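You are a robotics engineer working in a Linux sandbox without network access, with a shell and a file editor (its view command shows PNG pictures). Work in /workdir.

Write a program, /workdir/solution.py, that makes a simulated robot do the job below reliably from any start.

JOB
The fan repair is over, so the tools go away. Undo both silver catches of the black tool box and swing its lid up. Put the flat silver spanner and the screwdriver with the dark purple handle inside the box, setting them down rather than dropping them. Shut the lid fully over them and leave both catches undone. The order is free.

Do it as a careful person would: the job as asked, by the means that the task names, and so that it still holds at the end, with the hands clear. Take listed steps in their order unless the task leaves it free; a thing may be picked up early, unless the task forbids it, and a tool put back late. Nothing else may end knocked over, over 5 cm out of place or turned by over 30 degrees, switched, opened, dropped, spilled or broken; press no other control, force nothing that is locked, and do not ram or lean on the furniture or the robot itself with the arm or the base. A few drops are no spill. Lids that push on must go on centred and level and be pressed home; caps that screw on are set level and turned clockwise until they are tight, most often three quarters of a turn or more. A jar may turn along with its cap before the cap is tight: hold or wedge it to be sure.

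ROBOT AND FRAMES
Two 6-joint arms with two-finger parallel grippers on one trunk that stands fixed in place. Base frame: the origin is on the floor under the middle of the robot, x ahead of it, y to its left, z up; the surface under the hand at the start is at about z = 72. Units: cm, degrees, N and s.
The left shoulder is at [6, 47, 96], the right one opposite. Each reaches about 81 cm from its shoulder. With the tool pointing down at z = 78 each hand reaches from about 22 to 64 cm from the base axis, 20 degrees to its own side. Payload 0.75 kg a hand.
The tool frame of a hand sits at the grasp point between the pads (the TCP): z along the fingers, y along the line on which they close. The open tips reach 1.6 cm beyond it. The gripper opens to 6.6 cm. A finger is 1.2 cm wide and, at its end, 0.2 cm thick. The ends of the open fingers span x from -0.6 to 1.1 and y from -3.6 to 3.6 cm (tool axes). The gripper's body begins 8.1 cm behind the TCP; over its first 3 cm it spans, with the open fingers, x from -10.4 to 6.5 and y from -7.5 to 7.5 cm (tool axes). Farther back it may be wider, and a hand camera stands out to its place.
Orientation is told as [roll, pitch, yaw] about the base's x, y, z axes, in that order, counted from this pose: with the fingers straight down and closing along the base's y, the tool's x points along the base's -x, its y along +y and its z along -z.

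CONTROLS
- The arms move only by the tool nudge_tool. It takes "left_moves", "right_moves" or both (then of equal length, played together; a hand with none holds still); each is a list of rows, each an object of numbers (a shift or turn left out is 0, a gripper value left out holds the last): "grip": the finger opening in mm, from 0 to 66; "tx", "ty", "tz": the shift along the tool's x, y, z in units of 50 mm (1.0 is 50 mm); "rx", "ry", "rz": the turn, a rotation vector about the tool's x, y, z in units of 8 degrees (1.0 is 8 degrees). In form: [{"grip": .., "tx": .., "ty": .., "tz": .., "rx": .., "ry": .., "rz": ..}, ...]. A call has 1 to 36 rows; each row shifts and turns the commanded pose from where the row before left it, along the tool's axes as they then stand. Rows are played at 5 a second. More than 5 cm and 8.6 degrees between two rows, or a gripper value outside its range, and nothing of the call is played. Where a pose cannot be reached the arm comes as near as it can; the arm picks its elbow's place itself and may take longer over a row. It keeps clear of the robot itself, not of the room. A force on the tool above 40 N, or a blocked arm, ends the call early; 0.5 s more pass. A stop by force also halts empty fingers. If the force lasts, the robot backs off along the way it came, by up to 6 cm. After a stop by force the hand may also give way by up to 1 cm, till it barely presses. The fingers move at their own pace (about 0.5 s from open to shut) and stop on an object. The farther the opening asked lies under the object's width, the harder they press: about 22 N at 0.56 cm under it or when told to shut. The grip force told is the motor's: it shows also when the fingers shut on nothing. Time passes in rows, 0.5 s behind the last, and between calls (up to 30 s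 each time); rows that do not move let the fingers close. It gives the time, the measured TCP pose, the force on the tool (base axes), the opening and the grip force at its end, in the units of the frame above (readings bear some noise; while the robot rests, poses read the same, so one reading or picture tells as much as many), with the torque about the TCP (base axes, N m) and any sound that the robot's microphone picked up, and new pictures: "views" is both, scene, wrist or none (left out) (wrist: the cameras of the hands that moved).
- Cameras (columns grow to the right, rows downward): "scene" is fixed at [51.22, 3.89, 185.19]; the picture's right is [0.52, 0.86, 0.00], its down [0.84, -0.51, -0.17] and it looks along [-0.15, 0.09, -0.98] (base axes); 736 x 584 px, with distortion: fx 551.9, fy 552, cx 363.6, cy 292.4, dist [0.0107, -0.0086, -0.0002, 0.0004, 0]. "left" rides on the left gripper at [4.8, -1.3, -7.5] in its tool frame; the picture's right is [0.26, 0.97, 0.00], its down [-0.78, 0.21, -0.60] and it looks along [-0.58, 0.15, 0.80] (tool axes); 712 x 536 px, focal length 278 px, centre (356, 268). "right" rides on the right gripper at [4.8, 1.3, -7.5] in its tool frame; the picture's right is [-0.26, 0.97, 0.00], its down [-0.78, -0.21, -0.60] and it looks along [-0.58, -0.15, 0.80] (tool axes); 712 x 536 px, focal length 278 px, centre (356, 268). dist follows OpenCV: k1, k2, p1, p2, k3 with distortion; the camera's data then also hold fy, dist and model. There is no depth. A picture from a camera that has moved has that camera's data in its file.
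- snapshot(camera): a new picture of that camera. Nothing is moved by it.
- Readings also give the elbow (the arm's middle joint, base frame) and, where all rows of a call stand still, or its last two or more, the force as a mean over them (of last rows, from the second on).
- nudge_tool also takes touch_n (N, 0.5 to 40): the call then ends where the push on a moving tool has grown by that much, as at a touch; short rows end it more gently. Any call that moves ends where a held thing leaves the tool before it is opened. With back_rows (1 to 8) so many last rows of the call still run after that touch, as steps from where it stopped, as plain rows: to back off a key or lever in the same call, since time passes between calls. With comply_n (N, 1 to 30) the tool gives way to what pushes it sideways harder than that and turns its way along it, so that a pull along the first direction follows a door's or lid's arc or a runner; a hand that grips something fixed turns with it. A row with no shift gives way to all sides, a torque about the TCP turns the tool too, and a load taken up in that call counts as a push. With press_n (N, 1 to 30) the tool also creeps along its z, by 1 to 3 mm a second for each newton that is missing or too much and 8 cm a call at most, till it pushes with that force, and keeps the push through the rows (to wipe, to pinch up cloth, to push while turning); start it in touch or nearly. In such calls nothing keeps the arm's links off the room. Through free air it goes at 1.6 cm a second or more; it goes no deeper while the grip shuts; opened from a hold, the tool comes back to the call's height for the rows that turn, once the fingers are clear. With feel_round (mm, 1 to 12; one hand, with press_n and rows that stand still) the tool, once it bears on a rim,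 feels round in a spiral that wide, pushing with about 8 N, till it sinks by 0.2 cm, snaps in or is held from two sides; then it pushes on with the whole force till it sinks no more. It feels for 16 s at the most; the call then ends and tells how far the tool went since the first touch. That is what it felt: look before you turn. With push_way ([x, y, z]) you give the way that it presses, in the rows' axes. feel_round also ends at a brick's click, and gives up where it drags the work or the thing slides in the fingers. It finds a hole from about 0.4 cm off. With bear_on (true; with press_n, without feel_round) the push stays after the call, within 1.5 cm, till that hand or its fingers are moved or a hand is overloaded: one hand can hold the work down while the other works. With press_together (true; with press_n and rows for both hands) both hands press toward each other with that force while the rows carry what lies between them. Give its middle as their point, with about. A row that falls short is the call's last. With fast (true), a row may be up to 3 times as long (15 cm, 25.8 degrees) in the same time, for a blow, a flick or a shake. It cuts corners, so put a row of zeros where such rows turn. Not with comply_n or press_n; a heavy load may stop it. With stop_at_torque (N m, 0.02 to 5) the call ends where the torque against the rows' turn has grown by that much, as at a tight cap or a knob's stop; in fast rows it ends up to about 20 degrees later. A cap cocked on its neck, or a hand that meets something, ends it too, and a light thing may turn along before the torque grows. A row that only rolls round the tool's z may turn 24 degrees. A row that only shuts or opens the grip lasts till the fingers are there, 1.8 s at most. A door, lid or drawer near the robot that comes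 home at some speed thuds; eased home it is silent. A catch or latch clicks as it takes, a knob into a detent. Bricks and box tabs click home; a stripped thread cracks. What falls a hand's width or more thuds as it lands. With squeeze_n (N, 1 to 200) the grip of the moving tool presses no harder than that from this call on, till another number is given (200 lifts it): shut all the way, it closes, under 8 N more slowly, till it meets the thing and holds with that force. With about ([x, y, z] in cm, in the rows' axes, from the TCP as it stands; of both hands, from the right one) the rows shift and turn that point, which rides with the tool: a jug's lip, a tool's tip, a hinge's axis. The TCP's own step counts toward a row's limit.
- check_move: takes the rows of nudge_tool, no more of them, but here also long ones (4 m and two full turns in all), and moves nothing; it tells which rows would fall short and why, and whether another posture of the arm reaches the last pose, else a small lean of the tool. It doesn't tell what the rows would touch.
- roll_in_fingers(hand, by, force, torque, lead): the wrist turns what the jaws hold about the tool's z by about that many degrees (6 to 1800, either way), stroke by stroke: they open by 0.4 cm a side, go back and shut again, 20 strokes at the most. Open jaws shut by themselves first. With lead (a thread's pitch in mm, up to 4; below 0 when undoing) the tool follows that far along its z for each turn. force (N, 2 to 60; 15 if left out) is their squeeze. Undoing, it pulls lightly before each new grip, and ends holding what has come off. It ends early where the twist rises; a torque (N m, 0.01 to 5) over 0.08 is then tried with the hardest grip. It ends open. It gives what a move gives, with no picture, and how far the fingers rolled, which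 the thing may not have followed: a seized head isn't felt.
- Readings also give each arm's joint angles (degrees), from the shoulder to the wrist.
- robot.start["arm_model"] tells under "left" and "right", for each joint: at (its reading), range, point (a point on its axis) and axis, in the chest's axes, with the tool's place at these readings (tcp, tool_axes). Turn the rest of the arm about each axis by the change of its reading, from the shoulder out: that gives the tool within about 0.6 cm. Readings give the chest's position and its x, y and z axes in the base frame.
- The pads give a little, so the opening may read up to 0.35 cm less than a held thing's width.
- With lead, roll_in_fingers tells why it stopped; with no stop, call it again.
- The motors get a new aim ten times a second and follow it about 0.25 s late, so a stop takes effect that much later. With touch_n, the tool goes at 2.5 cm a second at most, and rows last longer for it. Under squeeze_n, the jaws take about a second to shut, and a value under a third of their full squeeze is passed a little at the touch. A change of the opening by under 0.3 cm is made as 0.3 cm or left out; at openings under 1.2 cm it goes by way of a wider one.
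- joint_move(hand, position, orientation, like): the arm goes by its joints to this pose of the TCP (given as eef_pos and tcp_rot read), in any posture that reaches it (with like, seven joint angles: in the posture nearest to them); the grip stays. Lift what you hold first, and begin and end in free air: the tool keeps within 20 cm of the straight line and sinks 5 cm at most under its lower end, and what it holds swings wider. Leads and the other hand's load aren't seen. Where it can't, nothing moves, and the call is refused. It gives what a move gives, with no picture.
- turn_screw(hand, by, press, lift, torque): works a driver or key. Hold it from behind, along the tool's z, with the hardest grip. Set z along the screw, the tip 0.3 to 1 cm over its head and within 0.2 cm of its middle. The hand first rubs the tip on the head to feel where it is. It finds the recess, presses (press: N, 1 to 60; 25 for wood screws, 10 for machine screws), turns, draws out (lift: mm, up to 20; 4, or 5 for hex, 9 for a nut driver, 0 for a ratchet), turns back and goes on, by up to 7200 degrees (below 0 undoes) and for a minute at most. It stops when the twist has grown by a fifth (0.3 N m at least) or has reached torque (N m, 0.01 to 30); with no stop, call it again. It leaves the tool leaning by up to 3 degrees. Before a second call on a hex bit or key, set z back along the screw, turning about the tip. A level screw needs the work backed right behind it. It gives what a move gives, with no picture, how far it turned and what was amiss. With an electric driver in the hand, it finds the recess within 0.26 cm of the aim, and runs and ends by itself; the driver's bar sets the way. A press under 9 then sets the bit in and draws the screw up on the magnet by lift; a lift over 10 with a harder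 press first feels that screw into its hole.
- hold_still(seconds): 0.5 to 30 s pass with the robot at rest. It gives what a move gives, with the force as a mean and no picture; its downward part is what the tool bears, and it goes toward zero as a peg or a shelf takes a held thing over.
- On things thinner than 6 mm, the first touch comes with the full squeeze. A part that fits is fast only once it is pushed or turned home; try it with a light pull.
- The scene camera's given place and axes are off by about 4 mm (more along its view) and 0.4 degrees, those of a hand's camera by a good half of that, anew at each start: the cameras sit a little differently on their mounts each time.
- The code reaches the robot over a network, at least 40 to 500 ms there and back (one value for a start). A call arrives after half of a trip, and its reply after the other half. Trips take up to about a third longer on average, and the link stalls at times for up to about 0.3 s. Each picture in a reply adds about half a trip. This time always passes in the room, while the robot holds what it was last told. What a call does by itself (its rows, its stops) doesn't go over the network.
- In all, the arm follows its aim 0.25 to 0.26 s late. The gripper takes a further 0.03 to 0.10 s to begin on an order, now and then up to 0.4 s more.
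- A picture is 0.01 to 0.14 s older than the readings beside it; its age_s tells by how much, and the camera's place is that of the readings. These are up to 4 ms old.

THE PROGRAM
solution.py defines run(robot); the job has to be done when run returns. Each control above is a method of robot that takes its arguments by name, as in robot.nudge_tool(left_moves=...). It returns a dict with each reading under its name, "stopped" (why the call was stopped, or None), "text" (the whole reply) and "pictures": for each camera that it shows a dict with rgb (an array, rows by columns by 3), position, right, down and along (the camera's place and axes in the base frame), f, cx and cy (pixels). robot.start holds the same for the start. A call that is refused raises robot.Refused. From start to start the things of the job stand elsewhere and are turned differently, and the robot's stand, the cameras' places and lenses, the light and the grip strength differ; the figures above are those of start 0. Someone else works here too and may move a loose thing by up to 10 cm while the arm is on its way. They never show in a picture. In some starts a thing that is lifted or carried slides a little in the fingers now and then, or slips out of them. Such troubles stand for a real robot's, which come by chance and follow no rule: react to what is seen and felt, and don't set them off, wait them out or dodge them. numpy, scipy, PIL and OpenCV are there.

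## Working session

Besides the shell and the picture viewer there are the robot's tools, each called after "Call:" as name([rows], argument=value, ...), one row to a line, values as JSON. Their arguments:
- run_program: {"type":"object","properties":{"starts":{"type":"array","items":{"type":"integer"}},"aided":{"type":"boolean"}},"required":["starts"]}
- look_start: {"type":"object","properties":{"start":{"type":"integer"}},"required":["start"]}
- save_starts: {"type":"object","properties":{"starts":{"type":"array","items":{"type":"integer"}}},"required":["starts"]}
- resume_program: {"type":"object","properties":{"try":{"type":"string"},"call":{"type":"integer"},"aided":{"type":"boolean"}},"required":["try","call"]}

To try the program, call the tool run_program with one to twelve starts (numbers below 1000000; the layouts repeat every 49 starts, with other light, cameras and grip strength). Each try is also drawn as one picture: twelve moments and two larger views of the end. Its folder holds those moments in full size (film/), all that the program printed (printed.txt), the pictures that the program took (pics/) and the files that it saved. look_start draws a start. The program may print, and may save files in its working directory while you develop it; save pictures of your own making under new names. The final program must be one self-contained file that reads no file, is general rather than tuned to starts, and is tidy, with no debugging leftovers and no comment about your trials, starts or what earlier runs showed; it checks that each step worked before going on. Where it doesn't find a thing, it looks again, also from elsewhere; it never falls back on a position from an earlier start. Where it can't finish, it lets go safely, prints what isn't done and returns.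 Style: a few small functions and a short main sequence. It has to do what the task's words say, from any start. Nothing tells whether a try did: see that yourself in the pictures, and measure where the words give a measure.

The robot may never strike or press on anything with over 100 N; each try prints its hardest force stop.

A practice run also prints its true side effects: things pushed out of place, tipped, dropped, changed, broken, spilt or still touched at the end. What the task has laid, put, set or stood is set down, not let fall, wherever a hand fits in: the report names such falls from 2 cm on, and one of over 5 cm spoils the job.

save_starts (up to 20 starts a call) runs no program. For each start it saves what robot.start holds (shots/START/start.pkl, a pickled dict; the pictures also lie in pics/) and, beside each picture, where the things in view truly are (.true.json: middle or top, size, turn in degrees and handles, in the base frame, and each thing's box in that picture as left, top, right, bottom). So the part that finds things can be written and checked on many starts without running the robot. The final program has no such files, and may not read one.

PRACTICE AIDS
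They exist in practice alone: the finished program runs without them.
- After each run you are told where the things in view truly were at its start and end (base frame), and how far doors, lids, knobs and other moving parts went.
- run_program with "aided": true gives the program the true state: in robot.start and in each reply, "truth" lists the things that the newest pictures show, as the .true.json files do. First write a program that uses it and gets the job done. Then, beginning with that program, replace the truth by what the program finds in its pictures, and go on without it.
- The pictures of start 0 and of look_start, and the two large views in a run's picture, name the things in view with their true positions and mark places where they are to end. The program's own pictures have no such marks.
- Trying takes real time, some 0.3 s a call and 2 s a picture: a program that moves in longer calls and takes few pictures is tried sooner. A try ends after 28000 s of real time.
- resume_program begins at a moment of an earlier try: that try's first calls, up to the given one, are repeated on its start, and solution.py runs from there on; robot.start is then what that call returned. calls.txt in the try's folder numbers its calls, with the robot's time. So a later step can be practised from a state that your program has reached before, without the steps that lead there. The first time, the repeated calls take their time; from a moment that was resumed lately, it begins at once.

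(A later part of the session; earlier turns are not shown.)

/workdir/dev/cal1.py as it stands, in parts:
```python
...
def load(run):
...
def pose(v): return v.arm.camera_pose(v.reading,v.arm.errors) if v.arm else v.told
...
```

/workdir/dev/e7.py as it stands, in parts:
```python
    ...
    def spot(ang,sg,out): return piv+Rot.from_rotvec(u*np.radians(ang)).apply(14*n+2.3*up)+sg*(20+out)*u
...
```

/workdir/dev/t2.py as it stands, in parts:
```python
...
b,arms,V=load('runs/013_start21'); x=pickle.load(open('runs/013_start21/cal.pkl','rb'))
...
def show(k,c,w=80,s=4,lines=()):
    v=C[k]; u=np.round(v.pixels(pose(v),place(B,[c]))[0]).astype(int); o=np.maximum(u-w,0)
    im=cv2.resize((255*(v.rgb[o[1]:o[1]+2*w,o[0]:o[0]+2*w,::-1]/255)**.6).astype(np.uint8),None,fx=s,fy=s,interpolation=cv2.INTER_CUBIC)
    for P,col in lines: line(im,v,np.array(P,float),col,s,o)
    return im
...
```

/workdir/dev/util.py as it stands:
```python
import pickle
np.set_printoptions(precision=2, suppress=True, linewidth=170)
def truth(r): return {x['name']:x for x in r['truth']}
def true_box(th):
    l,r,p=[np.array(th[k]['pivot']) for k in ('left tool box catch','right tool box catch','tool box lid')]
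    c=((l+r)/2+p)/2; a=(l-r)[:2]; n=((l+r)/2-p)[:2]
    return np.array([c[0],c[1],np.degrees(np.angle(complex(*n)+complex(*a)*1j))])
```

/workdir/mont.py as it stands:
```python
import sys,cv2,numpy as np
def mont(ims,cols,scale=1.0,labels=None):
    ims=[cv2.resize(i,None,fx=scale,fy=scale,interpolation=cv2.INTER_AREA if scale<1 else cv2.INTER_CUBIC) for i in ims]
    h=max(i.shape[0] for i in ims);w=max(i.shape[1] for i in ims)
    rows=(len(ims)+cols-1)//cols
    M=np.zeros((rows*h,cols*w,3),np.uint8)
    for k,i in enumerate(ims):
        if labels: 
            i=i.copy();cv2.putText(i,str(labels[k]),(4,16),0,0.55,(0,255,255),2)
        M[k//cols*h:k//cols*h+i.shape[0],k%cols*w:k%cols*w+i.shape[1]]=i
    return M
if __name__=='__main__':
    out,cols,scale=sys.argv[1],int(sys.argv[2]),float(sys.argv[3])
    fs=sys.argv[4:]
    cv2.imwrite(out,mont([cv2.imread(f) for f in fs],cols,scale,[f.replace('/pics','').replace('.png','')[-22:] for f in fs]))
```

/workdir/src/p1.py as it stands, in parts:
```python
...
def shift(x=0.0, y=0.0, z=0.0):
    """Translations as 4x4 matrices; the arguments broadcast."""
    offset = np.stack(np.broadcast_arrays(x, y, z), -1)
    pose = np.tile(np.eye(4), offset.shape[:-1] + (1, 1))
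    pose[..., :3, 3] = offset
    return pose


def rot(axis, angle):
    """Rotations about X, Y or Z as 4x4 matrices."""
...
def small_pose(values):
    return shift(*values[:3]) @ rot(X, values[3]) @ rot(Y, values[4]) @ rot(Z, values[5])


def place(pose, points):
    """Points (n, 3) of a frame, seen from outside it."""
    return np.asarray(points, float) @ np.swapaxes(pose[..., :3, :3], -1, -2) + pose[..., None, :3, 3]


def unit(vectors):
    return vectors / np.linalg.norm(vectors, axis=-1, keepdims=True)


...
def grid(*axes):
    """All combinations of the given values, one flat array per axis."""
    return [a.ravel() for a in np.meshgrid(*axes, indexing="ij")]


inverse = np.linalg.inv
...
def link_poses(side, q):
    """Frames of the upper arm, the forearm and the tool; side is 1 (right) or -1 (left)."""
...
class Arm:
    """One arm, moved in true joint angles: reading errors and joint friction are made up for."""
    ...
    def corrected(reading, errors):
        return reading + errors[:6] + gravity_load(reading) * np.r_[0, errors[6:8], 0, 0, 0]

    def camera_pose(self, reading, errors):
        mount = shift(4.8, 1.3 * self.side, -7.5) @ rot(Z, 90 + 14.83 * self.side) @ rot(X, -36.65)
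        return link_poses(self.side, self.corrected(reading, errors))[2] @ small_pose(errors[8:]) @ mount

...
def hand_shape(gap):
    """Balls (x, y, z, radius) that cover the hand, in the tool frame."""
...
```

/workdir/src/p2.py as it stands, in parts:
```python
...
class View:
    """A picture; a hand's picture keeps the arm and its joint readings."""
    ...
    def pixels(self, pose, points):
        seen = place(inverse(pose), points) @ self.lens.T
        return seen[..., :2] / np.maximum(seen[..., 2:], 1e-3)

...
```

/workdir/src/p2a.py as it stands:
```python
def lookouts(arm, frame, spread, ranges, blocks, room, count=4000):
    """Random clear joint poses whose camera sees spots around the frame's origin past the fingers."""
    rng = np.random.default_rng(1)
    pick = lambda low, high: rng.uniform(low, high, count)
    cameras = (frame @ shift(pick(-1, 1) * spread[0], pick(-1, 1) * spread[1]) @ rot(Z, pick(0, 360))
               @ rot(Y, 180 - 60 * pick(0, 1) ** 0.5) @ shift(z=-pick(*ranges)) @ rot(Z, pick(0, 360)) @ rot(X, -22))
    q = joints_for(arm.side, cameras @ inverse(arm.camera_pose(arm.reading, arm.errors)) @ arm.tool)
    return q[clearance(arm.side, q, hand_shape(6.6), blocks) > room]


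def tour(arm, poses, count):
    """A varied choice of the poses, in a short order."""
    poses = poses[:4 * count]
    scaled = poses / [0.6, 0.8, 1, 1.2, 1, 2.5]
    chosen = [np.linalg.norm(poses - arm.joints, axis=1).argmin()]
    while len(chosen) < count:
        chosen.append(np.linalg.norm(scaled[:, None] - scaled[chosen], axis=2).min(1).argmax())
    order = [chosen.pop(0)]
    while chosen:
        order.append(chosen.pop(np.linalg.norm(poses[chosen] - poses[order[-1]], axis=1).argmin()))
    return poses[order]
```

View /workdir/v/a.png

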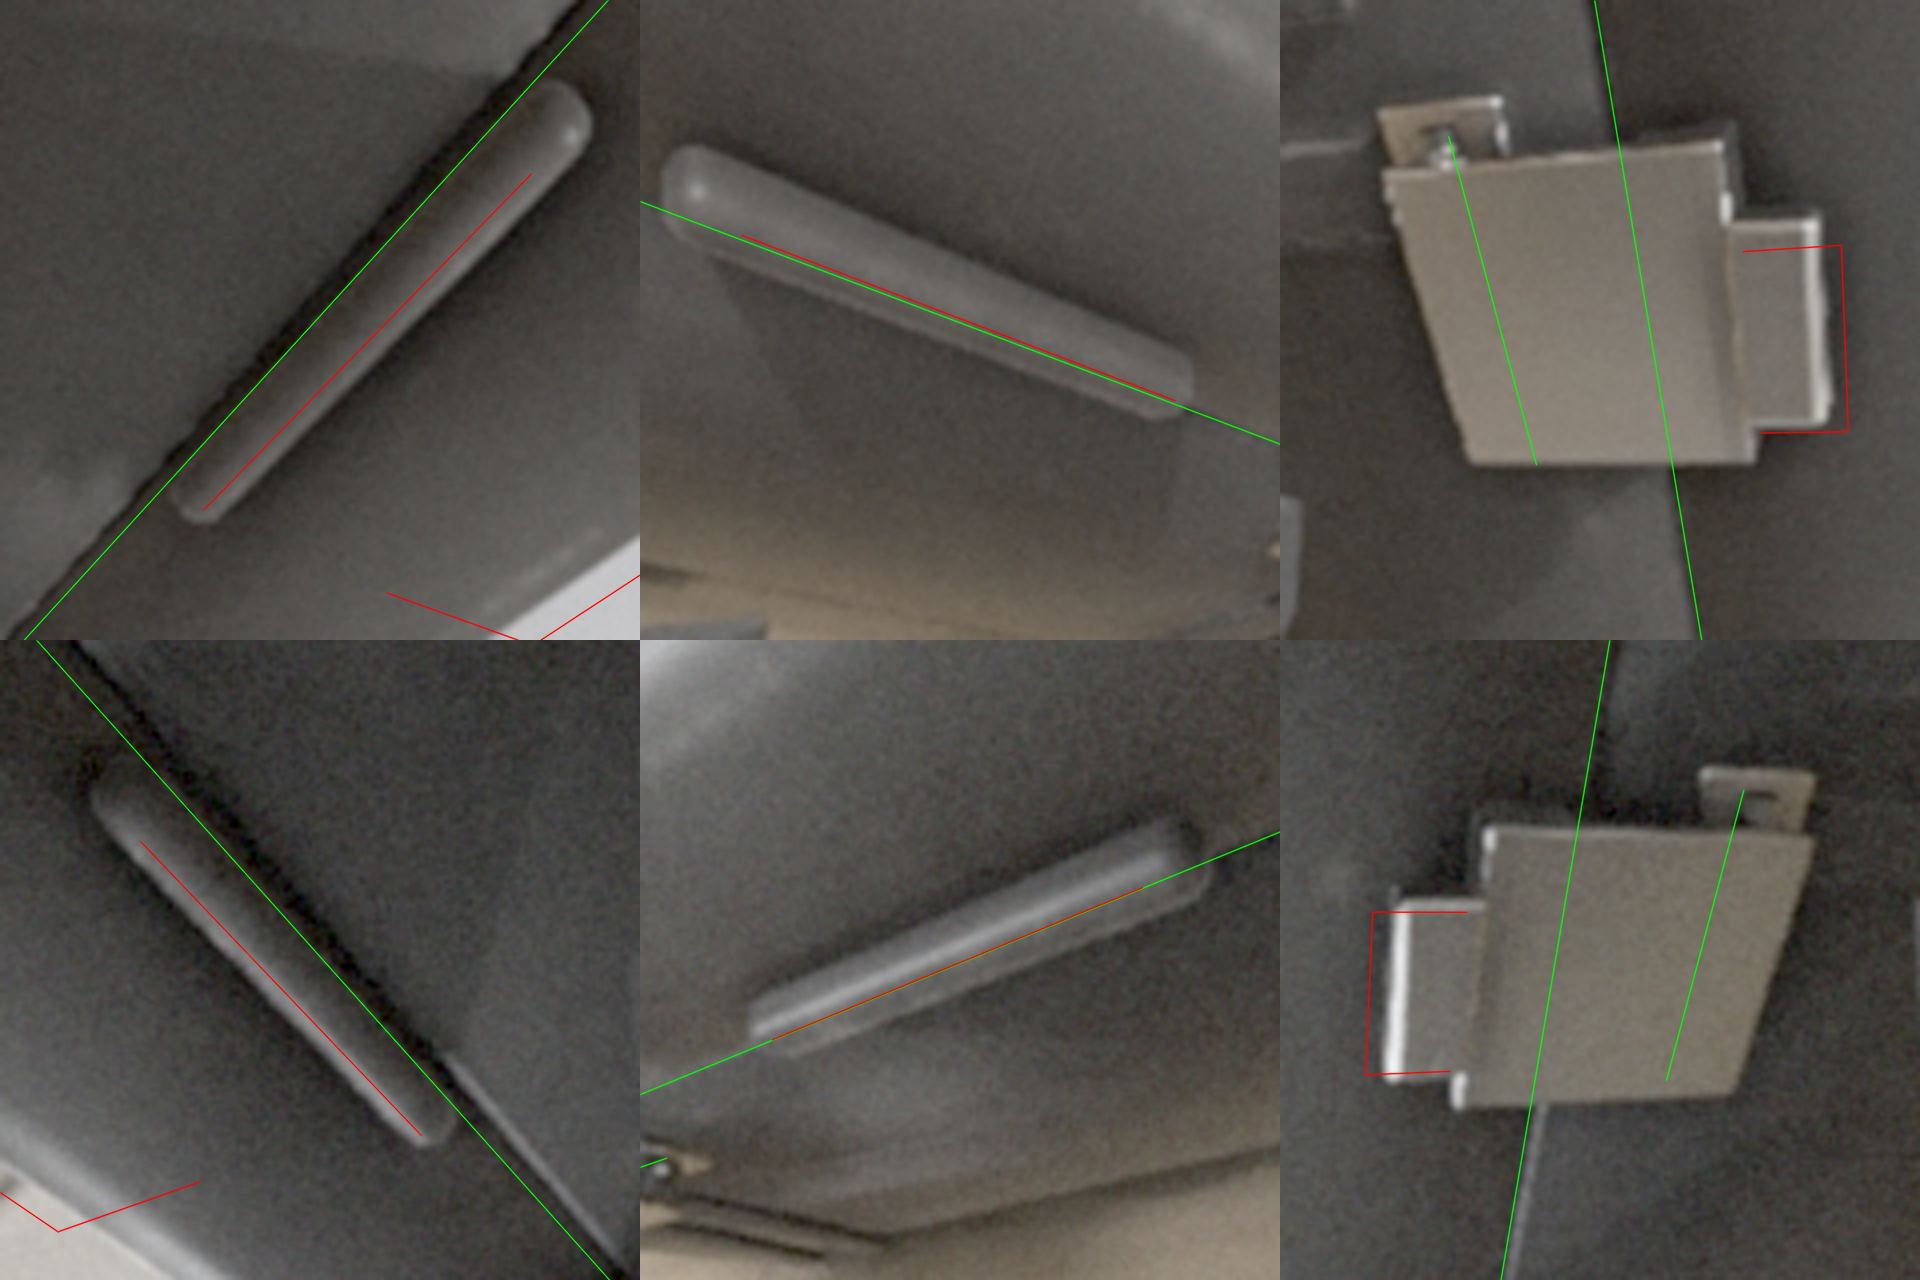

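```bash
cd /workdir; python - <<'E'
import json
for t in json.load(open('shots/21/pics/000_scene.true.json'))['things']: print(t)
E
cat > dev/t3.py <<'E'
exec(open("/workdir/dev/t2.py").read().split("\nif __name__")[0])
dz=.55; L=[]
for xx in (-1.1,1.1): L+=[([[xx,-8,89.7+dz],[xx,-6,92.6+dz],[xx,6,92.6+dz],[xx,8,89.7+dz]],(0,0,255))]
ims=[show(k,(0,0,91.5),w=130,s=2.5,lines=L) for k in (3,4,8,9)]
G=pickle.load(open('runs/013_start21/grip.pkl','rb'))
cv2.imwrite('v/a.png',mont(ims,2))
ims=[]
for g in G:
    a=arms['left']; a.reply={'left_joint angles':np.insert(g['ql'],2,0)}; v=View(g['pic'],a); P=pose(v)
    T=link_poses(1,Arm.corrected(g['qr'],arms['right'].errors))[2]
    u=np.round(v.pixels(P,place(T,[[0,0,-3]]))[0]).astype(int); w=100; o=np.maximum(u-w,0); s=3
    im=cv2.resize((255*(v.rgb[o[1]:o[1]+2*w,o[0]:o[0]+2*w,::-1]/255)**.6).astype(np.uint8),None,fx=s,fy=s,interpolation=cv2.INTER_CUBIC)
    for b_ in hand_shape(0)[-20:]:
        c=place(T,[b_[:3]]); p=(v.pixels(P,c)[0]+.5-o)*s; r=b_[3]*278/place(inverse(P),c)[0,2]*s
        cv2.circle(im,tuple(np.round(p).astype(int).tolist()),int(r),(0,255,0),1)
    ims.append(im)
cv2.imwrite('v/b.png',mont(ims,3))
E
python dev/t3.py
```

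```text
{'name': 'left tool box catch', 'centre': [44.6, 11.2, 84.3], 'handles': [[44.2, 11.2, 86.6]], 'moves': 'turns', 'axis': [0.0, -1.0, 0.0], 'pivot': [45.2, 11.2, 82.3], 'now': 0.0, 'shut_open': [0.0, 100.0], 'box': [372, 296, 392, 314]}
{'name': 'right tool box catch', 'centre': [44.6, -11.2, 84.3], 'handles': [[44.2, -11.2, 86.6]], 'moves': 'turns', 'axis': [0.0, -1.0, 0.0], 'pivot': [45.2, -11.2, 82.3], 'now': 0.0, 'shut_open': [0.0, 100.0], 'box': [261, 369, 284, 386]}
{'name': 'tool box lid', 'centre': [55.8, 0.0, 88.7], 'handles': [[45.3, 0.0, 85.0]], 'moves': 'turns', 'axis': [0.0, 1.0, 0.0], 'pivot': [66.6, 0.0, 84.4], 'now': -0.0, 'shut_open': [0.0, 105.0], 'box': [232, 281, 496, 515]}
{'name': 'spanner', 'centre': [38.6, 36.3, 72.4], 'size': [17.4, 3.0, 0.9], 'yaw': -8.0, 'tilt': 1, 'foot_top_z': [71.8, 72.9], 'handles': [[38.7, 36.2, 72.4]], 'box': [445, 180, 496, 260]}
{'name': 'tool box', 'centre': [55.9, 0.0, 78.1], 'size': [40.0, 21.0, 12.3], 'yaw': -90.0, 'tilt': 0, 'foot_top_z': [72.0, 84.3], 'box': [334, 403, 466, 496]}
{'name': 'cross-head screwdriver', 'centre': [29.3, 17.4, 73.5], 'size': [19.2, 2.6, 3.0], 'yaw': -92.0, 'tilt': 0, 'foot_top_z': [72.0, 75.0], 'box': [318, 202, 408, 258]}
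```

View /workdir/v/a.png

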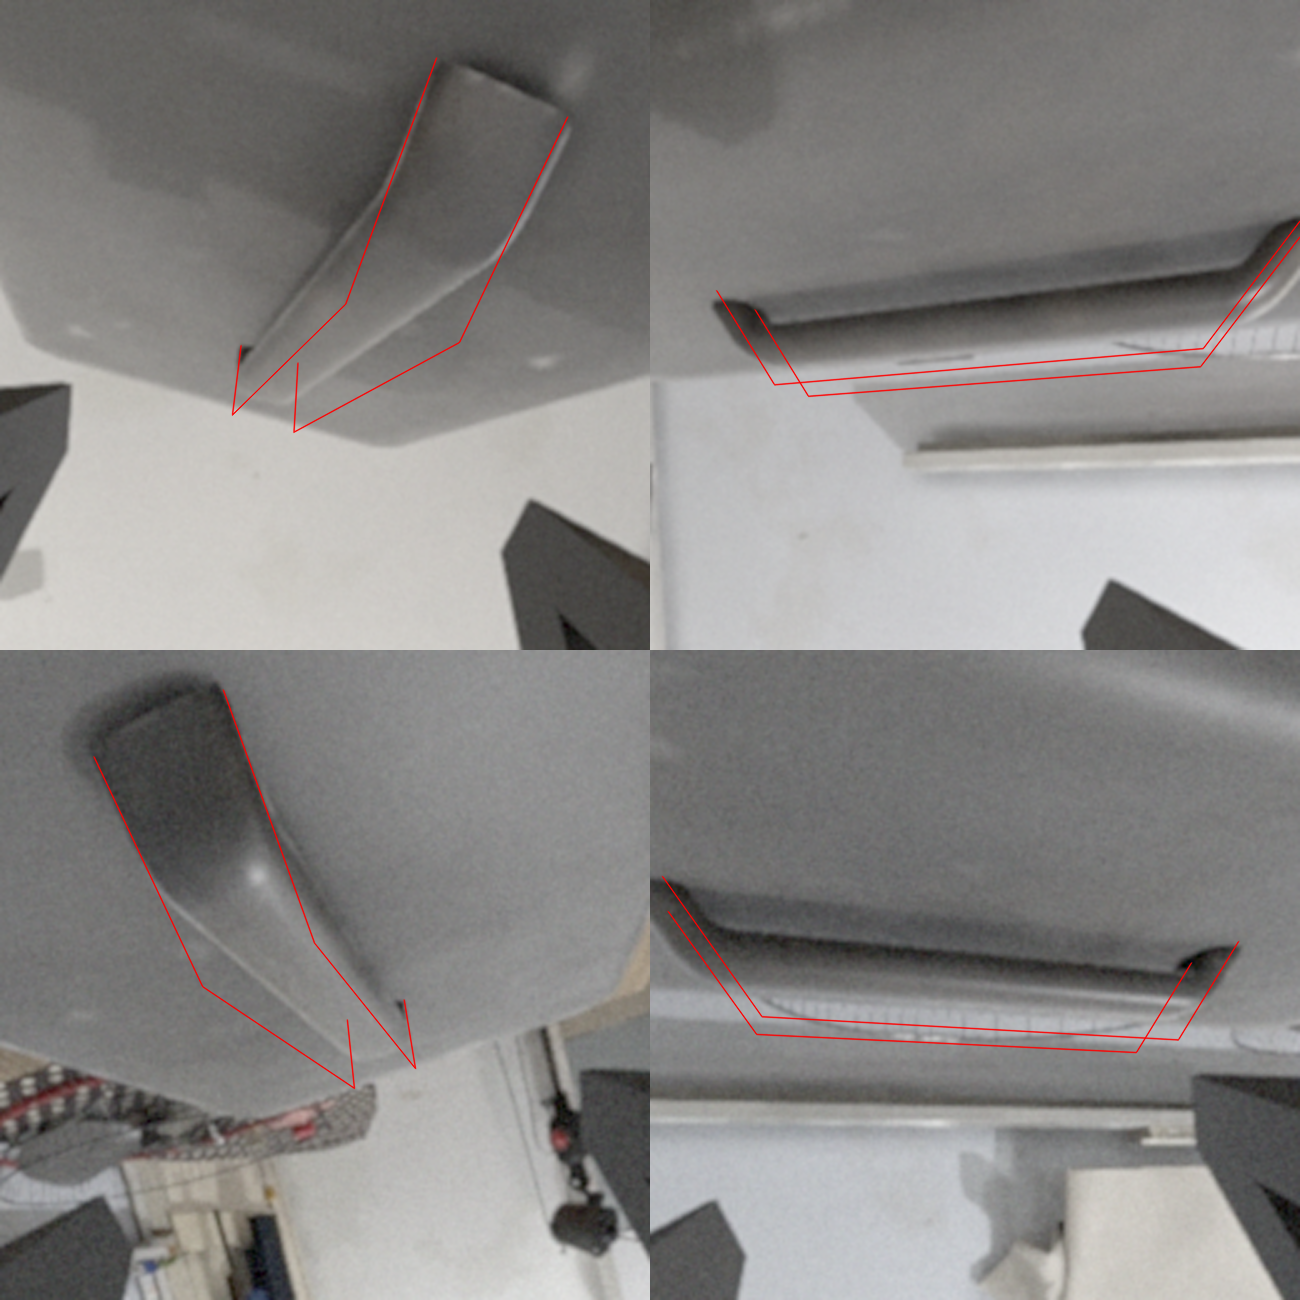

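View /workdir/v/b.png

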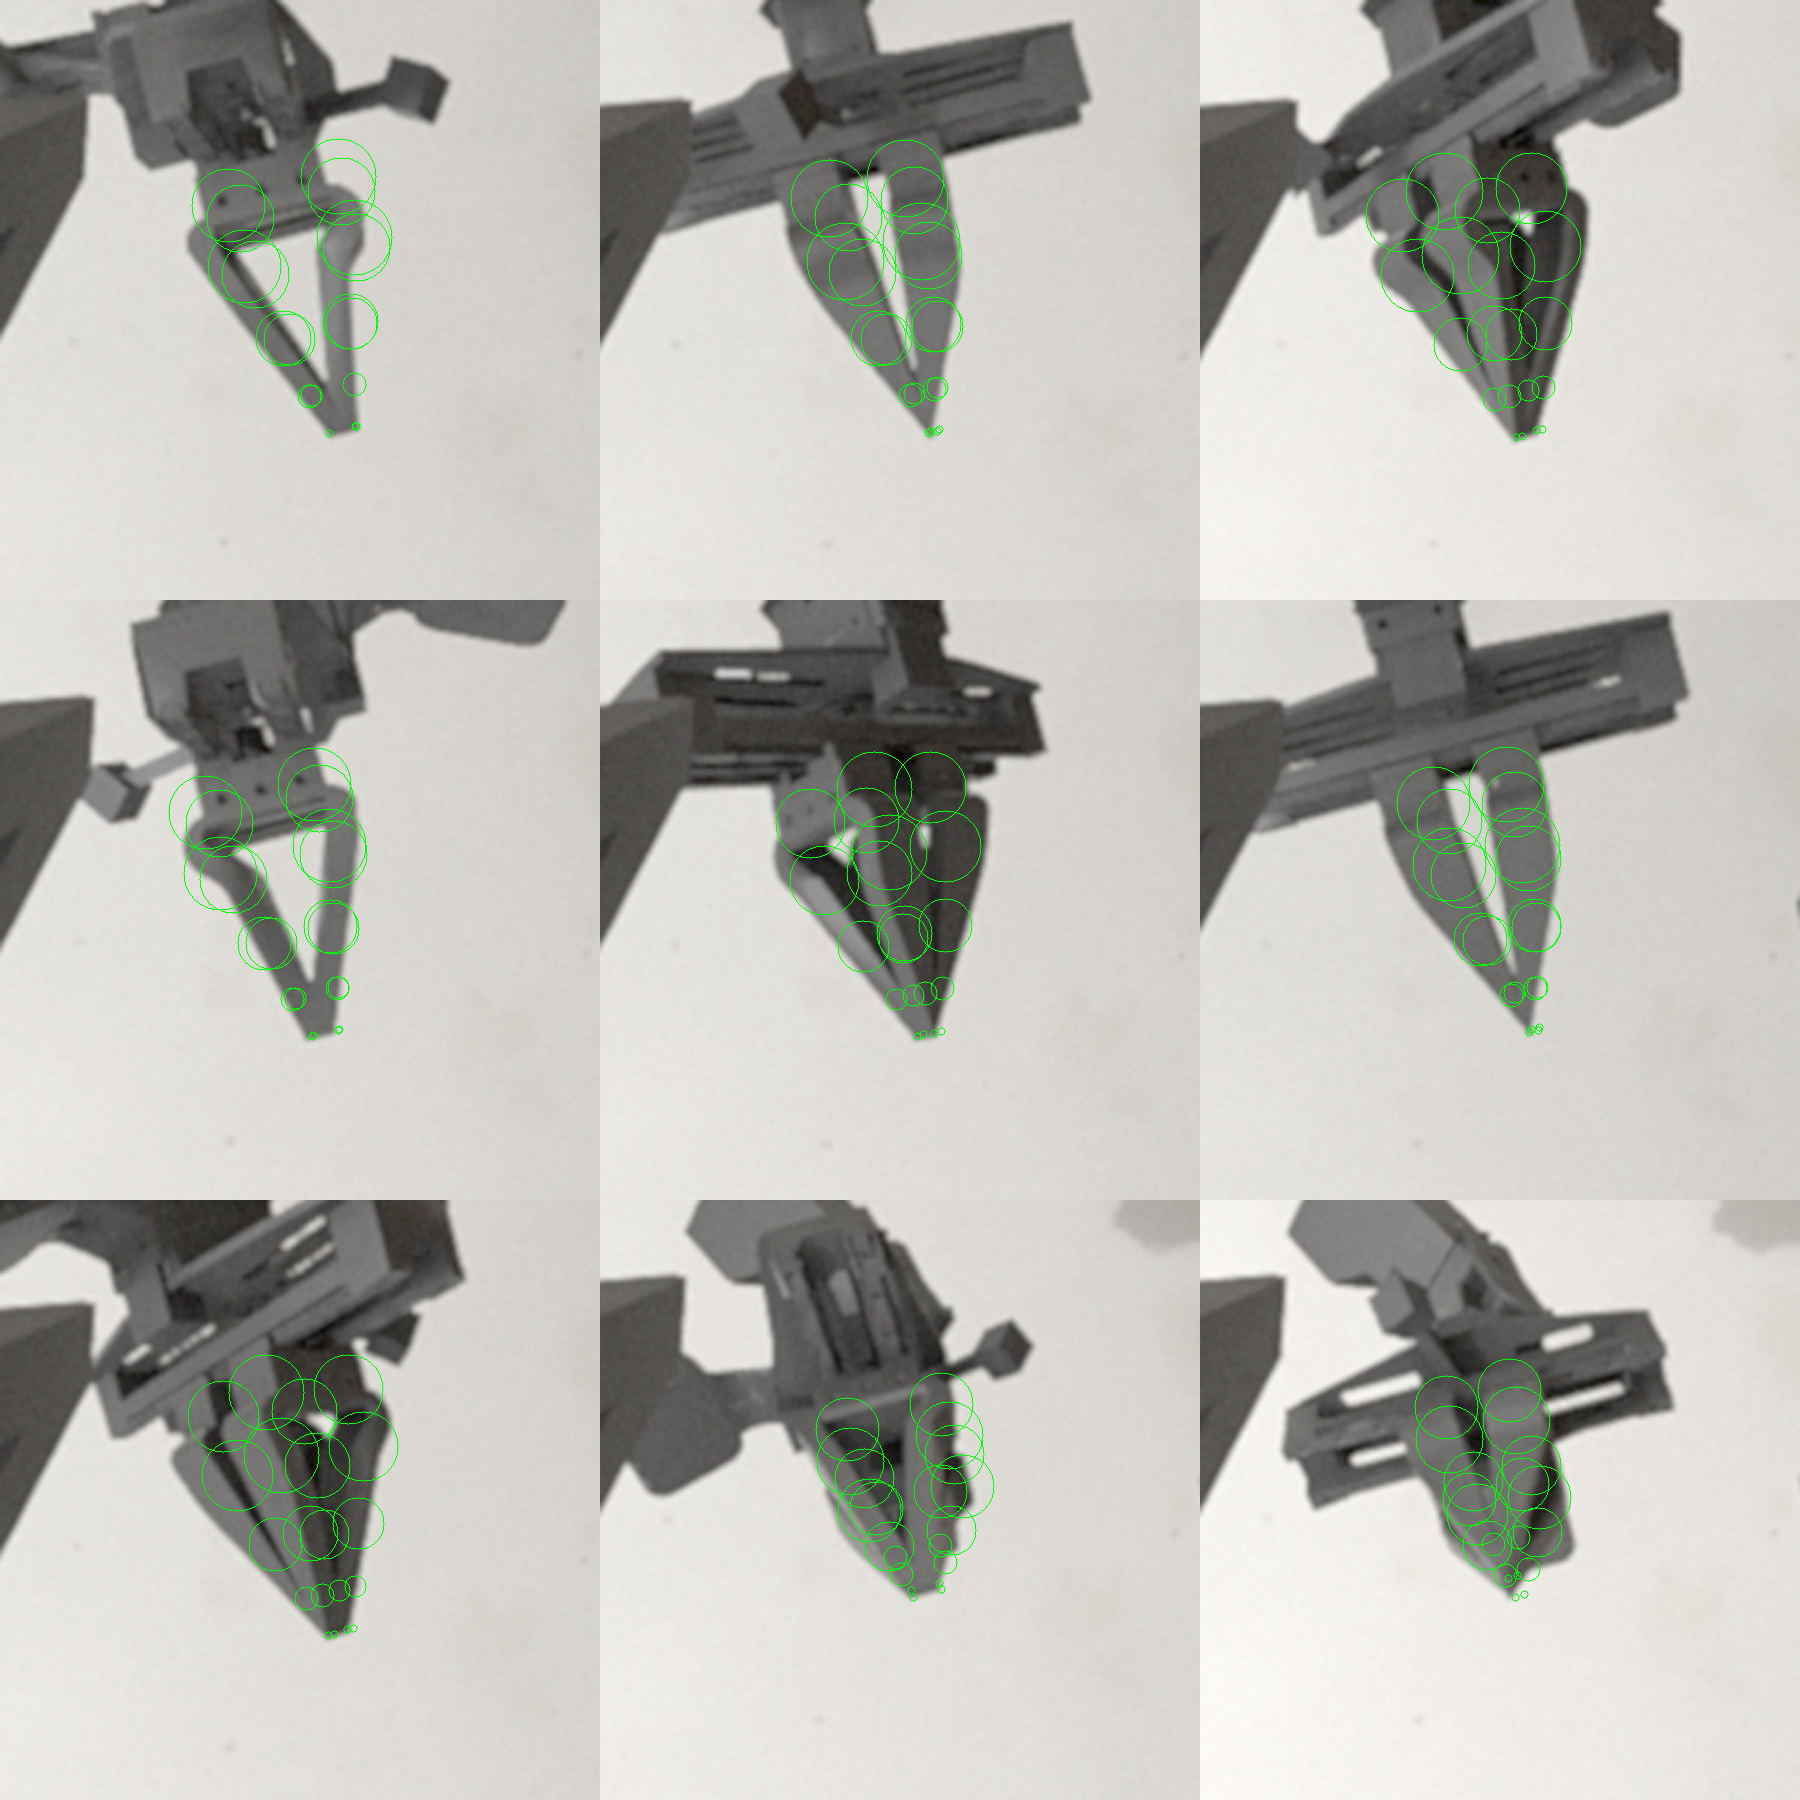

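```bash
cd /workdir; mkdir -p old; cp src/*.py old/; rm src/p2a.py src/p3.py; cat > src/p2.py <<'E'
# ---------------------------------------------------------------- pictures

class View:
    """A picture; a hand's picture keeps the arm and its joint readings."""

    def __init__(self, picture, arm=None):
        self.arm, self.reading = arm, arm and arm.reading
        self.rgb = picture["rgb"]
        self.lens = np.array([[picture["f"], 0, picture["cx"] - 0.5],
                              [0, picture.get("fy", picture["f"]), picture["cy"] - 0.5], [0, 0, 1]])
        if "dist" in picture:
            self.rgb = cv2.undistort(self.rgb, self.lens, np.array(picture["dist"]))
        self.told = shift(*picture["position"])
        self.told[:3, :3] = np.column_stack([picture["right"], picture["down"], picture["along"]])
        self.pose = arm.camera_pose(arm.reading, arm.errors) if arm else self.told
        self.logs = np.log(cv2.GaussianBlur(self.rgb.astype(np.float32), (0, 0), 0.7) + 4)
        self.warmth, self.light = self.logs[..., 0] - self.logs[..., 2], self.logs.mean(-1)

    def pixels(self, points):
        seen = place(inverse(self.pose), points) @ self.lens.T
        return seen[..., :2] / np.maximum(seen[..., 2:], 1e-3)

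    def rays(self, pixels):
        return unit(np.c_[pixels, np.ones(len(pixels))] @ inverse(self.lens).T)

    def unhidden(self, pixels):
        """Which pixels the open fingers leave free."""
        return (pixels[..., 1] < 175) | (abs(pixels[..., 0] - 356) < 70) | (self.arm is None)

    def sample(self, image, pixels):
        """Values at these pixels; NaN outside the picture and on the fingers."""
        values = map_coordinates(image, [pixels[..., 1], pixels[..., 0]], order=1, cval=np.nan)
        return np.where(self.unhidden(pixels), values, np.nan)


def fit(misses, values, sigmas, tolerance, means):
    """Two robust Gauss-Newton steps; misses beyond the tolerance count less and less."""
    for _ in range(2):
        now = misses(values)
        weights = 1 / np.hypot(tolerance, now) / np.sqrt(2)
        slopes = np.array([misses(values + 1e-3 * step) - now for step in np.diag(sigmas)]) * weights / 1e-3
        pull = slopes @ (weights * now) + (values - means) / sigmas
        values = values - sigmas * np.linalg.solve(slopes @ slopes.T + np.eye(len(values)), pull)
    return values


def turned(poses, vectors):
    return (poses[..., :3, :3] @ vectors[..., None])[..., 0]


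def joined(parts):
    return [np.concatenate(column) for column in zip(*parts)]


# ---------------------------------------------------------------- finding the box

HINGE = shift(-10.7, 0, 84.4)       # in the box's frame: x out of its front, z the height
BODY_PROFILE = [(0.8, 72), (0, 84.3)]       # (inset from 40 x 21 cm, height)
LID_PROFILE = [(0, 84.4), (0.4, 88.5), (0.56, 89.1), (1.0, 89.54), (1.6, 89.7)]
SHUT, OPEN = 0, 105


def flat_pose(values):
    return shift(values[0], values[1]) @ rot(Z, values[2])


def lid_swing(angle):
    """The motion of the lid in the box's frame."""
    return HINGE @ rot(Y, -np.asarray(angle)) @ inverse(HINGE)


def outline(eye, lid, count):
    """Points on the box's silhouette from an eye (box frame), their edges' directions and outward normals."""
    parts = []
    for frame, profile in ((np.eye(4), BODY_PROFILE), (lid_swing(lid), LID_PROFILE)):
        rings = place(frame, [[(i * (10.5 - inset), j * (20 - inset), z)
                               for i, j in ((1, 1), (-1, 1), (-1, -1), (1, -1))] for inset, z in profile])
        starts, edges = rings.reshape(-1, 3), (np.roll(rings, 1, axis=1) - rings).reshape(-1, 3)
        normals = unit(np.cross(starts - eye, edges))
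        normals *= np.sign(normals @ (eye - starts.mean(0)))[:, None]
        outer = (normals @ (starts - eye).T).max(1) < 1e-6
        parts += [(starts[outer] + share * edges[outer], edges[outer], normals[outer])
                  for share in np.linspace(0.14, 0.86, count)]
    return joined(parts)


def find_edges(view, box, lid, reach):
    """Look across the outline for the step from box to background: points, directions and the rays that saw them."""
    points, edges, normals = outline(place(inverse(box), view.pose[None, :3, 3])[0], lid, 24)
    pixels = view.pixels(place(box, points))
    across = unit(view.pixels(place(box, points + 0.05 * normals)) - pixels)
    steps = np.arange(-reach - 1, reach + 1.1, 0.25)
    profile = view.sample(view.warmth + 0.3 * view.light, pixels[:, None] + steps[:, None] * across[:, None])
    rise = np.nan_to_num(profile[:, 8:] - profile[:, :-8])
    seen = rise.max(1) > 0.14
    return points[seen], edges[seen], view.rays(pixels + steps[4:-4][rise.argmax(1), None] * across)[seen]


def edge_misses(cameras, points, edges, rays):
    """By how many pixels the rays pass the box's edges, for cameras in the box's frame."""
    return 278 * (unit(np.cross(turned(cameras, rays), edges)) * unit(points - cameras[..., :3, 3])).sum(1)


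def find_box(view, lid, headings):
    """The box as (x, y, heading) in a scene picture, and the share of its outline that shows."""
    x, y = grid(np.arange(30, 70.0), np.arange(-40, 25.0))
    best = -np.inf, None
    for heading in headings:
        eye = place(inverse(flat_pose((50, -5, heading))), view.pose[None, :3, 3])[0]
        points, _, normals = outline(eye, lid, 6)
        outside, inside = (view.sample(view.warmth + 0.3 * view.light,
                                       view.pixels(place(flat_pose((x, y, heading)), points + out * normals)))
                           for out in (0.9, -0.9))
        score = np.clip(np.nan_to_num(outside - inside), -0.1, 0.35).mean(1)
        best = max(best, (score.max(), (x[score.argmax()], y[score.argmax()], heading)), key=lambda pair: pair[0])
    box = np.array(best[1])
    for reach in (6, 4, 2, 2):
        found = find_edges(view, flat_pose(box), lid, reach)
        box = fit(lambda at: edge_misses(inverse(flat_pose(at)) @ view.pose, *found), box, np.ones(3), reach / 8, box)
    return box, best[0] / 0.35


# ---------------------------------------------------------------- calibration

ARM_SIGMAS = np.r_[1, 0.6, 0.6, 4, 1.5, 2, 0.04, 0.1, [0.25] * 3, [0.3] * 3]
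SCENE_SIGMAS = np.r_[0.4, 0.4, 0.8, [0.4] * 3]


def features(view):
    """SIFT features as rays and descriptors."""
    grey = (255 * (cv2.cvtColor(view.rgb, cv2.COLOR_RGB2GRAY) / 255) ** 0.6).astype(np.uint8)
    spots, looks = cv2.SIFT_create(2000, contrastThreshold=0.012).detectAndCompute(grey, None)
    pixels = np.array([spot.pt for spot in spots]) - 0.25
    keep = view.unhidden(pixels)
    return view.rays(pixels[keep]), np.sqrt(looks / looks.sum(1, keepdims=True))[keep]


def matches(views):
    """Pairs of rays to the same spot: first views, their rays, second views, their rays."""
    found, poses, pairs = [features(view) for view in views], np.array([view.pose for view in views]), []
    for i, j in zip(*np.triu_indices(len(views), 1)):
        gaps = np.sqrt(np.maximum(2 - 2 * found[i][1] @ found[j][1].T, 0))
        best, two = gaps.argmin(1), np.partition(gaps, 1, axis=1)
        sure = (two[:, 0] < 0.78 * two[:, 1]) & (gaps.argmin(0)[best] == np.arange(len(best)))
        pair = np.full(sure.sum(), i), found[i][0][sure], np.full(sure.sum(), j), found[j][0][best[sure]]
        near = abs(ray_misses(poses, *pair)) < 50
        pairs.append([column[near & (near.sum() >= 8)] for column in pair])
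    return joined(pairs)


def ray_misses(poses, i, first, j, second):
    """By how many pixels matched rays pass each other."""
    base, first, second = unit(poses[i, :3, 3] - poses[j, :3, 3]), turned(poses[i], first), turned(poses[j], second)
    across = np.cross(base, first), np.cross(base, second)
    return 278 * (across[0] * second).sum(1) / np.sqrt((across[0] ** 2 + across[1] ** 2).sum(1))


def calibrate(arms, views, scene, box):
    """Fit both arms' errors, the scene camera's and the box's place to all pictures.

    The views come arm by arm. Gives the scene camera's pose, the box and the median miss in pixels."""
    readings = [np.reshape([view.reading for view in views if view.arm is arm], (-1, 6)) for arm in arms]
    pairs, views = matches(views), views + [scene]

    def cameras(values):
        hands = [arm.camera_pose(*known) for arm, *known in zip(arms, readings, values[:28].reshape(2, 14))]
        return np.concatenate(hands + [[scene.told @ small_pose(values[28:34])]])

    def misses(values):
        poses = cameras(values)
        in_box = inverse(flat_pose(values[34:])) @ poses
        return np.r_[ray_misses(poses, *pairs), edge_misses(in_box[seen_by], *edges)]

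    values = means = np.r_[np.zeros(34), box]
    for tolerance, reach in ((12, 0), (6, 0), (3, 0), (1.5, 0), (0.8, 0), (4, 16), (2, 8), (1, 4), (0.6, 2.5), (0.5, 2.5)):
        for view, pose in zip(views, cameras(values)):
            view.pose = pose
        found = [find_edges(view, flat_pose(values[34:]), SHUT, reach) for view in (views if reach else [scene])]
        edges = joined(found)
        seen_by = np.repeat(np.arange(-len(found), 0), [len(part[0]) for part in found])
        values = fit(misses, values, np.r_[ARM_SIGMAS, ARM_SIGMAS, SCENE_SIGMAS, 2, 2, 2], tolerance, means)
    arms[0].errors, arms[1].errors = values[:28].reshape(2, 14)
    for view, pose in zip(views, cameras(values)):
        view.pose = pose
    return values[34:], np.median(abs(misses(values)))


E
cat > dev/lib.py <<'E'
import sys,time,json,glob,os
sys.path.insert(0,'/workdir')
exec(''.join(open(f).read() for f in sorted(glob.glob('/workdir/src/p*.py')))+open('/workdir/dev/util.py').read())
from mont import mont
def load(run):
    b,log=pickle.load(open(run+'/log.pkl','rb'))
    class R: start={'left_joint angles':[0]*7,'right_joint angles':[0]*7}
    arms={h:Arm(R,h) for h in('left','right')}; V=[]
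    for l in log:
        a=arms.get(l['h'])
        if l.get('close'): continue
        if a: a.reply={a.hand+'_joint angles':np.insert(l['q'],2,0)}
        V.append(View(l['pic'],a))
    return b,list(arms.values()),V
def shot(n):
    s=pickle.load(open(f'/workdir/shots/{n}/start.pkl','rb')); th={t['name']:t for t in json.load(open(f'/workdir/shots/{n}/pics/000_scene.true.json'))['things']}
    return s,th
def dots(v,P,col,im=None,r=12):
    im=(255*(v.rgb[...,::-1]/255)**.7).astype(np.uint8) if im is None else im
    for p in P:
        if abs(p).max()<2000: cv2.circle(im,tuple(np.round(p*16).astype(int).tolist()),r,col,-1,cv2.LINE_AA,4)
    return im
def tri(P,i,a,j,b):
    a=turned(P[i],a); b=turned(P[j],b); d=P[j,:3,3]-P[i,:3,3]
    n=np.cross(a,b); t=(np.cross(d,b)*n).sum(1)/(n*n).sum(1); return P[i,:3,3]+a*t[:,None],np.linalg.norm(n,axis=1)
E
cat > dev/t4.py <<'E'
exec(open('/workdir/dev/lib.py').read())
for n in range(40):
    s,th=shot(n); v=View(s['pictures']['scene']); t=time.time(); b,sc=find_box(v,SHUT,np.arange(90,270,4.))
    try: tb=true_box(th)
    except KeyError: tb=np.r_[th['tool box']['centre'][:2],th['tool box']['yaw']-90]
    d=b-tb; d[2]=(d[2]+90)%180-90
    print(n,d,round(sc,2),round(time.time()-t,1))
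E
python dev/t4.py
cat > dev/t5.py <<'E'
exec(open('/workdir/dev/lib.py').read())
ST={}
for run in ('012_start4','013_start21','013_start26','013_start20'):
    tb,arms,V=load('runs/'+run); sc=[v for v in V if not v.arm][0]; W=[v for a in arms for v in V if v.arm is a]
    b0,s=find_box(sc,SHUT,tb[2]+np.arange(-8,9,4.)); t=time.time(); b,m=calibrate(arms,W,sc,b0)
    print(run,b0-tb,b-tb,m,time.time()-t); [print('  ',a.errors) for a in arms]
    P=np.array([v.pose for v in W]); pairs=matches(W); p,s=tri(P,*pairs); ok=(abs(ray_misses(P,*pairs))<1)&(s>.25); z=p[ok,2]
    print('   table',np.median(z[abs(z-72.2)<1.2]).round(2),'lid',np.histogram(z,np.arange(89,90.6,.2))[0],np.median(z[abs(z-89.7)<.7]).round(2))
    B=flat_pose(b)
    for v in W+[sc]:
        pt,ed,ra=find_edges(v,B,SHUT,4); C=inverse(B)@v.pose
        pp=pt-C[:3,3]; r=turned(C,ra); n=unit(np.cross(pp,ed)); n*=np.sign((n*(pt-[0,0,82])).sum(1))[:,None]
        out=(r*n).sum(1)*np.linalg.norm(pp,axis=1)
        for a,e,o in zip(pt,ed,out): ST.setdefault((bool(v.arm),round(a[2],2),abs(e[0])>1),[]).append(o)
for k in sorted(ST): print(k,len(ST[k]),np.percentile(ST[k],[25,50,75]))
E
python dev/t5.py
```

```text
0 [-0.7   0.25  0.17] 0.74 0.8
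1 [ 0.99  0.66 -0.26] 0.75 0.9
2 [ 0.55 -0.86 -0.  ] 0.42 0.9
3 [ -0.56   8.04 -27.95] 0.36 0.9
4 [0.57 0.03 0.18] 0.75 0.9
5 [-1.05 -0.26 -0.21] 0.66 0.8
6 [-0.65  0.5  -0.21] 0.86 0.8
7 [ 0.89  1.81 -0.15] 0.49 0.8
8 [-0.34 -0.58  0.27] 0.75 0.8
9 [ 0.85  0.62 -0.01] 0.36 0.8
10 [-0.07  0.35  0.88] 0.7 0.8
11 [-0.36  0.06 -0.16] 0.67 0.9
12 [ 0.31 -0.36 -0.54] 0.83 0.8
13 [-0.35 -0.03  0.12] 0.67 0.8
14 [-0.61  0.73  0.07] 0.65 0.9
15 [ 0.59 -0.75  0.17] 0.75 0.9
16 [-0.94  0.8  -0.23] 0.63 0.9
17 [ 0.53 -0.93 -0.12] 0.67 0.9
18 [ 0.58 -0.67 -0.12] 0.7 0.8
19 [-0.18 -0.62 -0.29] 0.71 0.8
20 [-0.52  0.15 -0.04] 0.65 0.9
21 [-0.15  0.09  0.01] 0.76 0.9
22 [-0.34 -0.27  0.31] 0.52 0.9
23 [ 2.16 -0.65  0.24] 0.59 0.9
24 [-0.56  0.05 -0.91] 0.73 0.8
25 [0.38 0.49 0.37] 0.75 0.8
26 [-0.46  0.46  0.02] 0.67 0.8
27 [ 0.97 -0.82 -3.92] 0.53 0.8
28 [-0.15 -0.09  0.45] 0.68 0.7
29 [ 0.16  0.61 -0.03] 0.68 0.7
30 [-0.45 -0.89 -0.43] 0.73 0.8
31 [ 0.11 -1.26  0.17] 0.49 0.8
32 [ 1.7  -0.11 -0.53] 0.59 0.8
33 [ 0.47 -0.27  0.23] 0.76 0.7
34 [ 0.13 -0.54  0.16] 0.77 0.7
35 [ 0.08 -0.33 -0.17] 0.86 0.7
36 [0.54 0.45 0.15] 0.66 0.8
37 [ 0.73 -0.39  0.19] 0.7 0.8
38 [ 0.72  0.49 -0.22] 0.62 0.7
39 [ 0.23 -0.07 -0.12] 0.76 0.7
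012_start4 [0.56 0.01 0.21] [0.34 0.05 0.2 ] 0.5525760476273192 3.6072728633880615
   [ 0.08  0.31 -0.29 -0.34 -1.08 -2.84 -0.01  0.13  0.19 -0.06  0.34 -0.06  0.32  0.06]
   [ 2.07  0.77 -0.86 -4.99 -1.45  0.69  0.02  0.11 -0.01  0.1   0.48  0.16 -0.03  0.02]
   table 71.95 lid [ 18  17  53 184  38  22  11] 89.7
013_start21 [-0.17  0.09  0.03] [ 0.22 -0.19 -0.46] 0.7526467422779649 3.160675525665283
   [ 1.63  0.81 -0.75 -3.64 -0.38  1.87 -0.   -0.07  0.01 -0.12  0.38  0.06 -0.39 -0.04]
   [-0.27  0.55 -0.92 -0.17  1.14  1.   -0.    0.11 -0.28 -0.14  0.54 -0.31 -0.18  0.02]
   table 72.38 lid [ 8 10 21 58 57 10  2] 89.74
013_start26 [-0.45  0.47  0.  ] [0.37 0.08 0.12] 0.6187086457104091 2.590113401412964
   [-0.1  -0.39 -0.08  0.07 -1.34  1.08  0.05  0.07 -0.39  0.24  0.76 -0.11 -0.21 -0.02]
   [-0.74 -0.01  0.22  2.25 -1.77  0.86  0.04 -0.05  0.32  0.21 -0.23  0.    0.03  0.02]
   table 72.07 lid [ 3  8 41 78 59 14  6] 89.75
013_start20 [-0.53  0.15 -0.08] [-0.65  0.05 -0.92] 0.6470554384808896 2.742814540863037
   [ 0.08  0.7  -0.09  0.59  0.07 -1.02 -0.05 -0.03 -0.14 -0.    0.08 -0.13  0.25  0.02]
   [-1.83 -0.23  0.49  4.18  1.75 -4.48  0.01 -0.08  0.26  0.16 -0.11 -0.1  -0.12 -0.1 ]
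   table 72.39 lid [ 6 11 12 32 13  4  8] 89.67
(False, np.float64(84.3), np.False_) 156 [0.   0.08 0.23]
(False, np.float64(84.3), np.True_) 104 [-0.04  0.08  0.14]
(False, np.float64(84.4), np.False_) 60 [-0.05  0.03  0.37]
(False, np.float64(84.4), np.True_) 23 [-0.04  0.    0.  ]
(False, np.float64(88.5), np.False_) 93 [-0.24 -0.1  -0.04]
(False, np.float64(88.5), np.True_) 58 [-0.11 -0.08  0.  ]
(False, np.float64(89.1), np.True_) 50 [-0.    0.    0.09]
(True, np.float64(72.0), np.False_) 36 [-0.21  0.11  0.24]
(True, np.float64(72.0), np.True_) 1 [-0.37 -0.37 -0.37]
(True, np.float64(84.3), np.False_) 184 [-0.03  0.16  0.32]
(True, np.float64(84.3), np.True_) 116 [0.   0.1  0.45]
(True, np.float64(84.4), np.False_) 274 [-0.13  0.07  0.32]
(True, np.float64(84.4), np.True_) 106 [0.   0.11 0.29]
(True, np.float64(88.5), np.False_) 48 [-0.09 -0.03  0.09]
(True, np.float64(88.5), np.True_) 111 [-0.03  0.    0.05]
(True, np.float64(89.1), np.False_) 547 [-0.05 -0.    0.03]
(True, np.float64(89.1), np.True_) 453 [-0.01  0.04  0.09]
(True, np.float64(89.54), np.False_) 714 [-0.04 -0.    0.04]
(True, np.float64(89.54), np.True_) 464 [-0.03  0.03  0.15]
```

```bash
cd /workdir; python - <<'E'
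s=open('src/p2.py').read()
s=s.replace("""    for frame, profile in ((np.eye(4), BODY_PROFILE), (lid_swing(lid), LID_PROFILE)):
        rings = place(frame, [[(i * (10.5 - inset), j * (20 - inset), z)
                               for i, j in ((1, 1), (-1, 1), (-1, -1), (1, -1))] for inset, z in profile])
""","""    for swing, profile in [(0, BODY_PROFILE), (lid, LID_PROFILE)] if lid else [(0, BODY_PROFILE[:1] + LID_PROFILE)]:
        rings = place(lid_swing(swing), [[(i * (10.5 - inset), j * (20 - inset), z)
                                          for i, j in ((1, 1), (-1, 1), (-1, -1), (1, -1))] for inset, z in profile])
""")
open('src/p2.py','w').write(s)
E
cat >> dev/t5.py <<'E'
E
cat > dev/t6.py <<'E'
exec(open('/workdir/dev/lib.py').read())
ims=[]; S={}
for run in ('012_start4','013_start21','013_start26','013_start20'):
    tb,arms,V=load('runs/'+run); sc=[v for v in V if not v.arm][0]; W=[v for a in arms for v in V if v.arm is a]
    b0,s=find_box(sc,SHUT,tb[2]+np.arange(-8,9,4.)); b,m=calibrate(arms,W,sc,b0); print(b-tb,m)
    for a in arms:
        print(a.errors); U=[v for v in W if v.arm is a]; v=U[-1]; T=link_poses(a.side,a.corrected(v.reading,a.errors))[2]
        M=np.percentile([u.rgb for u in U],70,axis=0).astype(np.uint8); S[run,a.hand]=(M,a.errors)
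        im=cv2.resize((255*(M[160:280,220:500,::-1]/255)**.7).astype(np.uint8),None,fx=3.4,fy=3.4,interpolation=cv2.INTER_CUBIC)
        P=v.pixels(place(T,[(x,y,1.6) for x in (-.35,.85) for y in (-3.5,-3.3,3.3,3.5)]))
        ims.append(dots(v,(P+.5-[220,160])*3.4-.5,(0,255,0),im,30))
cv2.imwrite('v/a.png',mont(ims,2)); pickle.dump(S,open('v/fing.pkl','wb'))
E
python dev/t6.py
```

```text
[0.36 0.07 0.2 ] 0.5540964876094994
[ 0.07  0.26 -0.25 -0.35 -1.08 -2.85 -0.01  0.12  0.2  -0.06  0.34 -0.06  0.31  0.06]
[ 2.06  0.74 -0.8  -4.99 -1.45  0.66  0.02  0.09  0.01  0.09  0.5   0.16 -0.03  0.01]
[ 0.22 -0.2  -0.48] 0.7789292718283669
[ 1.63  0.78 -0.71 -3.63 -0.37  1.87 -0.   -0.07  0.01 -0.11  0.39  0.06 -0.39 -0.04]
[-0.28  0.49 -0.93 -0.18  1.12  1.01  0.    0.13 -0.28 -0.15  0.54 -0.32 -0.18  0.02]
[0.39 0.09 0.1 ] 0.61364510725274
[-0.11 -0.42 -0.08  0.08 -1.35  1.09  0.06  0.08 -0.39  0.24  0.74 -0.1  -0.21 -0.02]
[-0.74  0.06  0.13  2.25 -1.75  0.85  0.03 -0.03  0.31  0.2  -0.22 -0.    0.03  0.02]
[-0.62  0.02 -0.84] 0.641450283939598
[ 0.08  0.98 -0.29  0.58  0.09 -1.01 -0.06 -0.03 -0.1  -0.01 -0.09 -0.13  0.25  0.02]
[-1.84 -0.24  0.59  4.15  1.74 -4.52  0.02 -0.1   0.26  0.17 -0.13 -0.1  -0.12 -0.1 ]
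```

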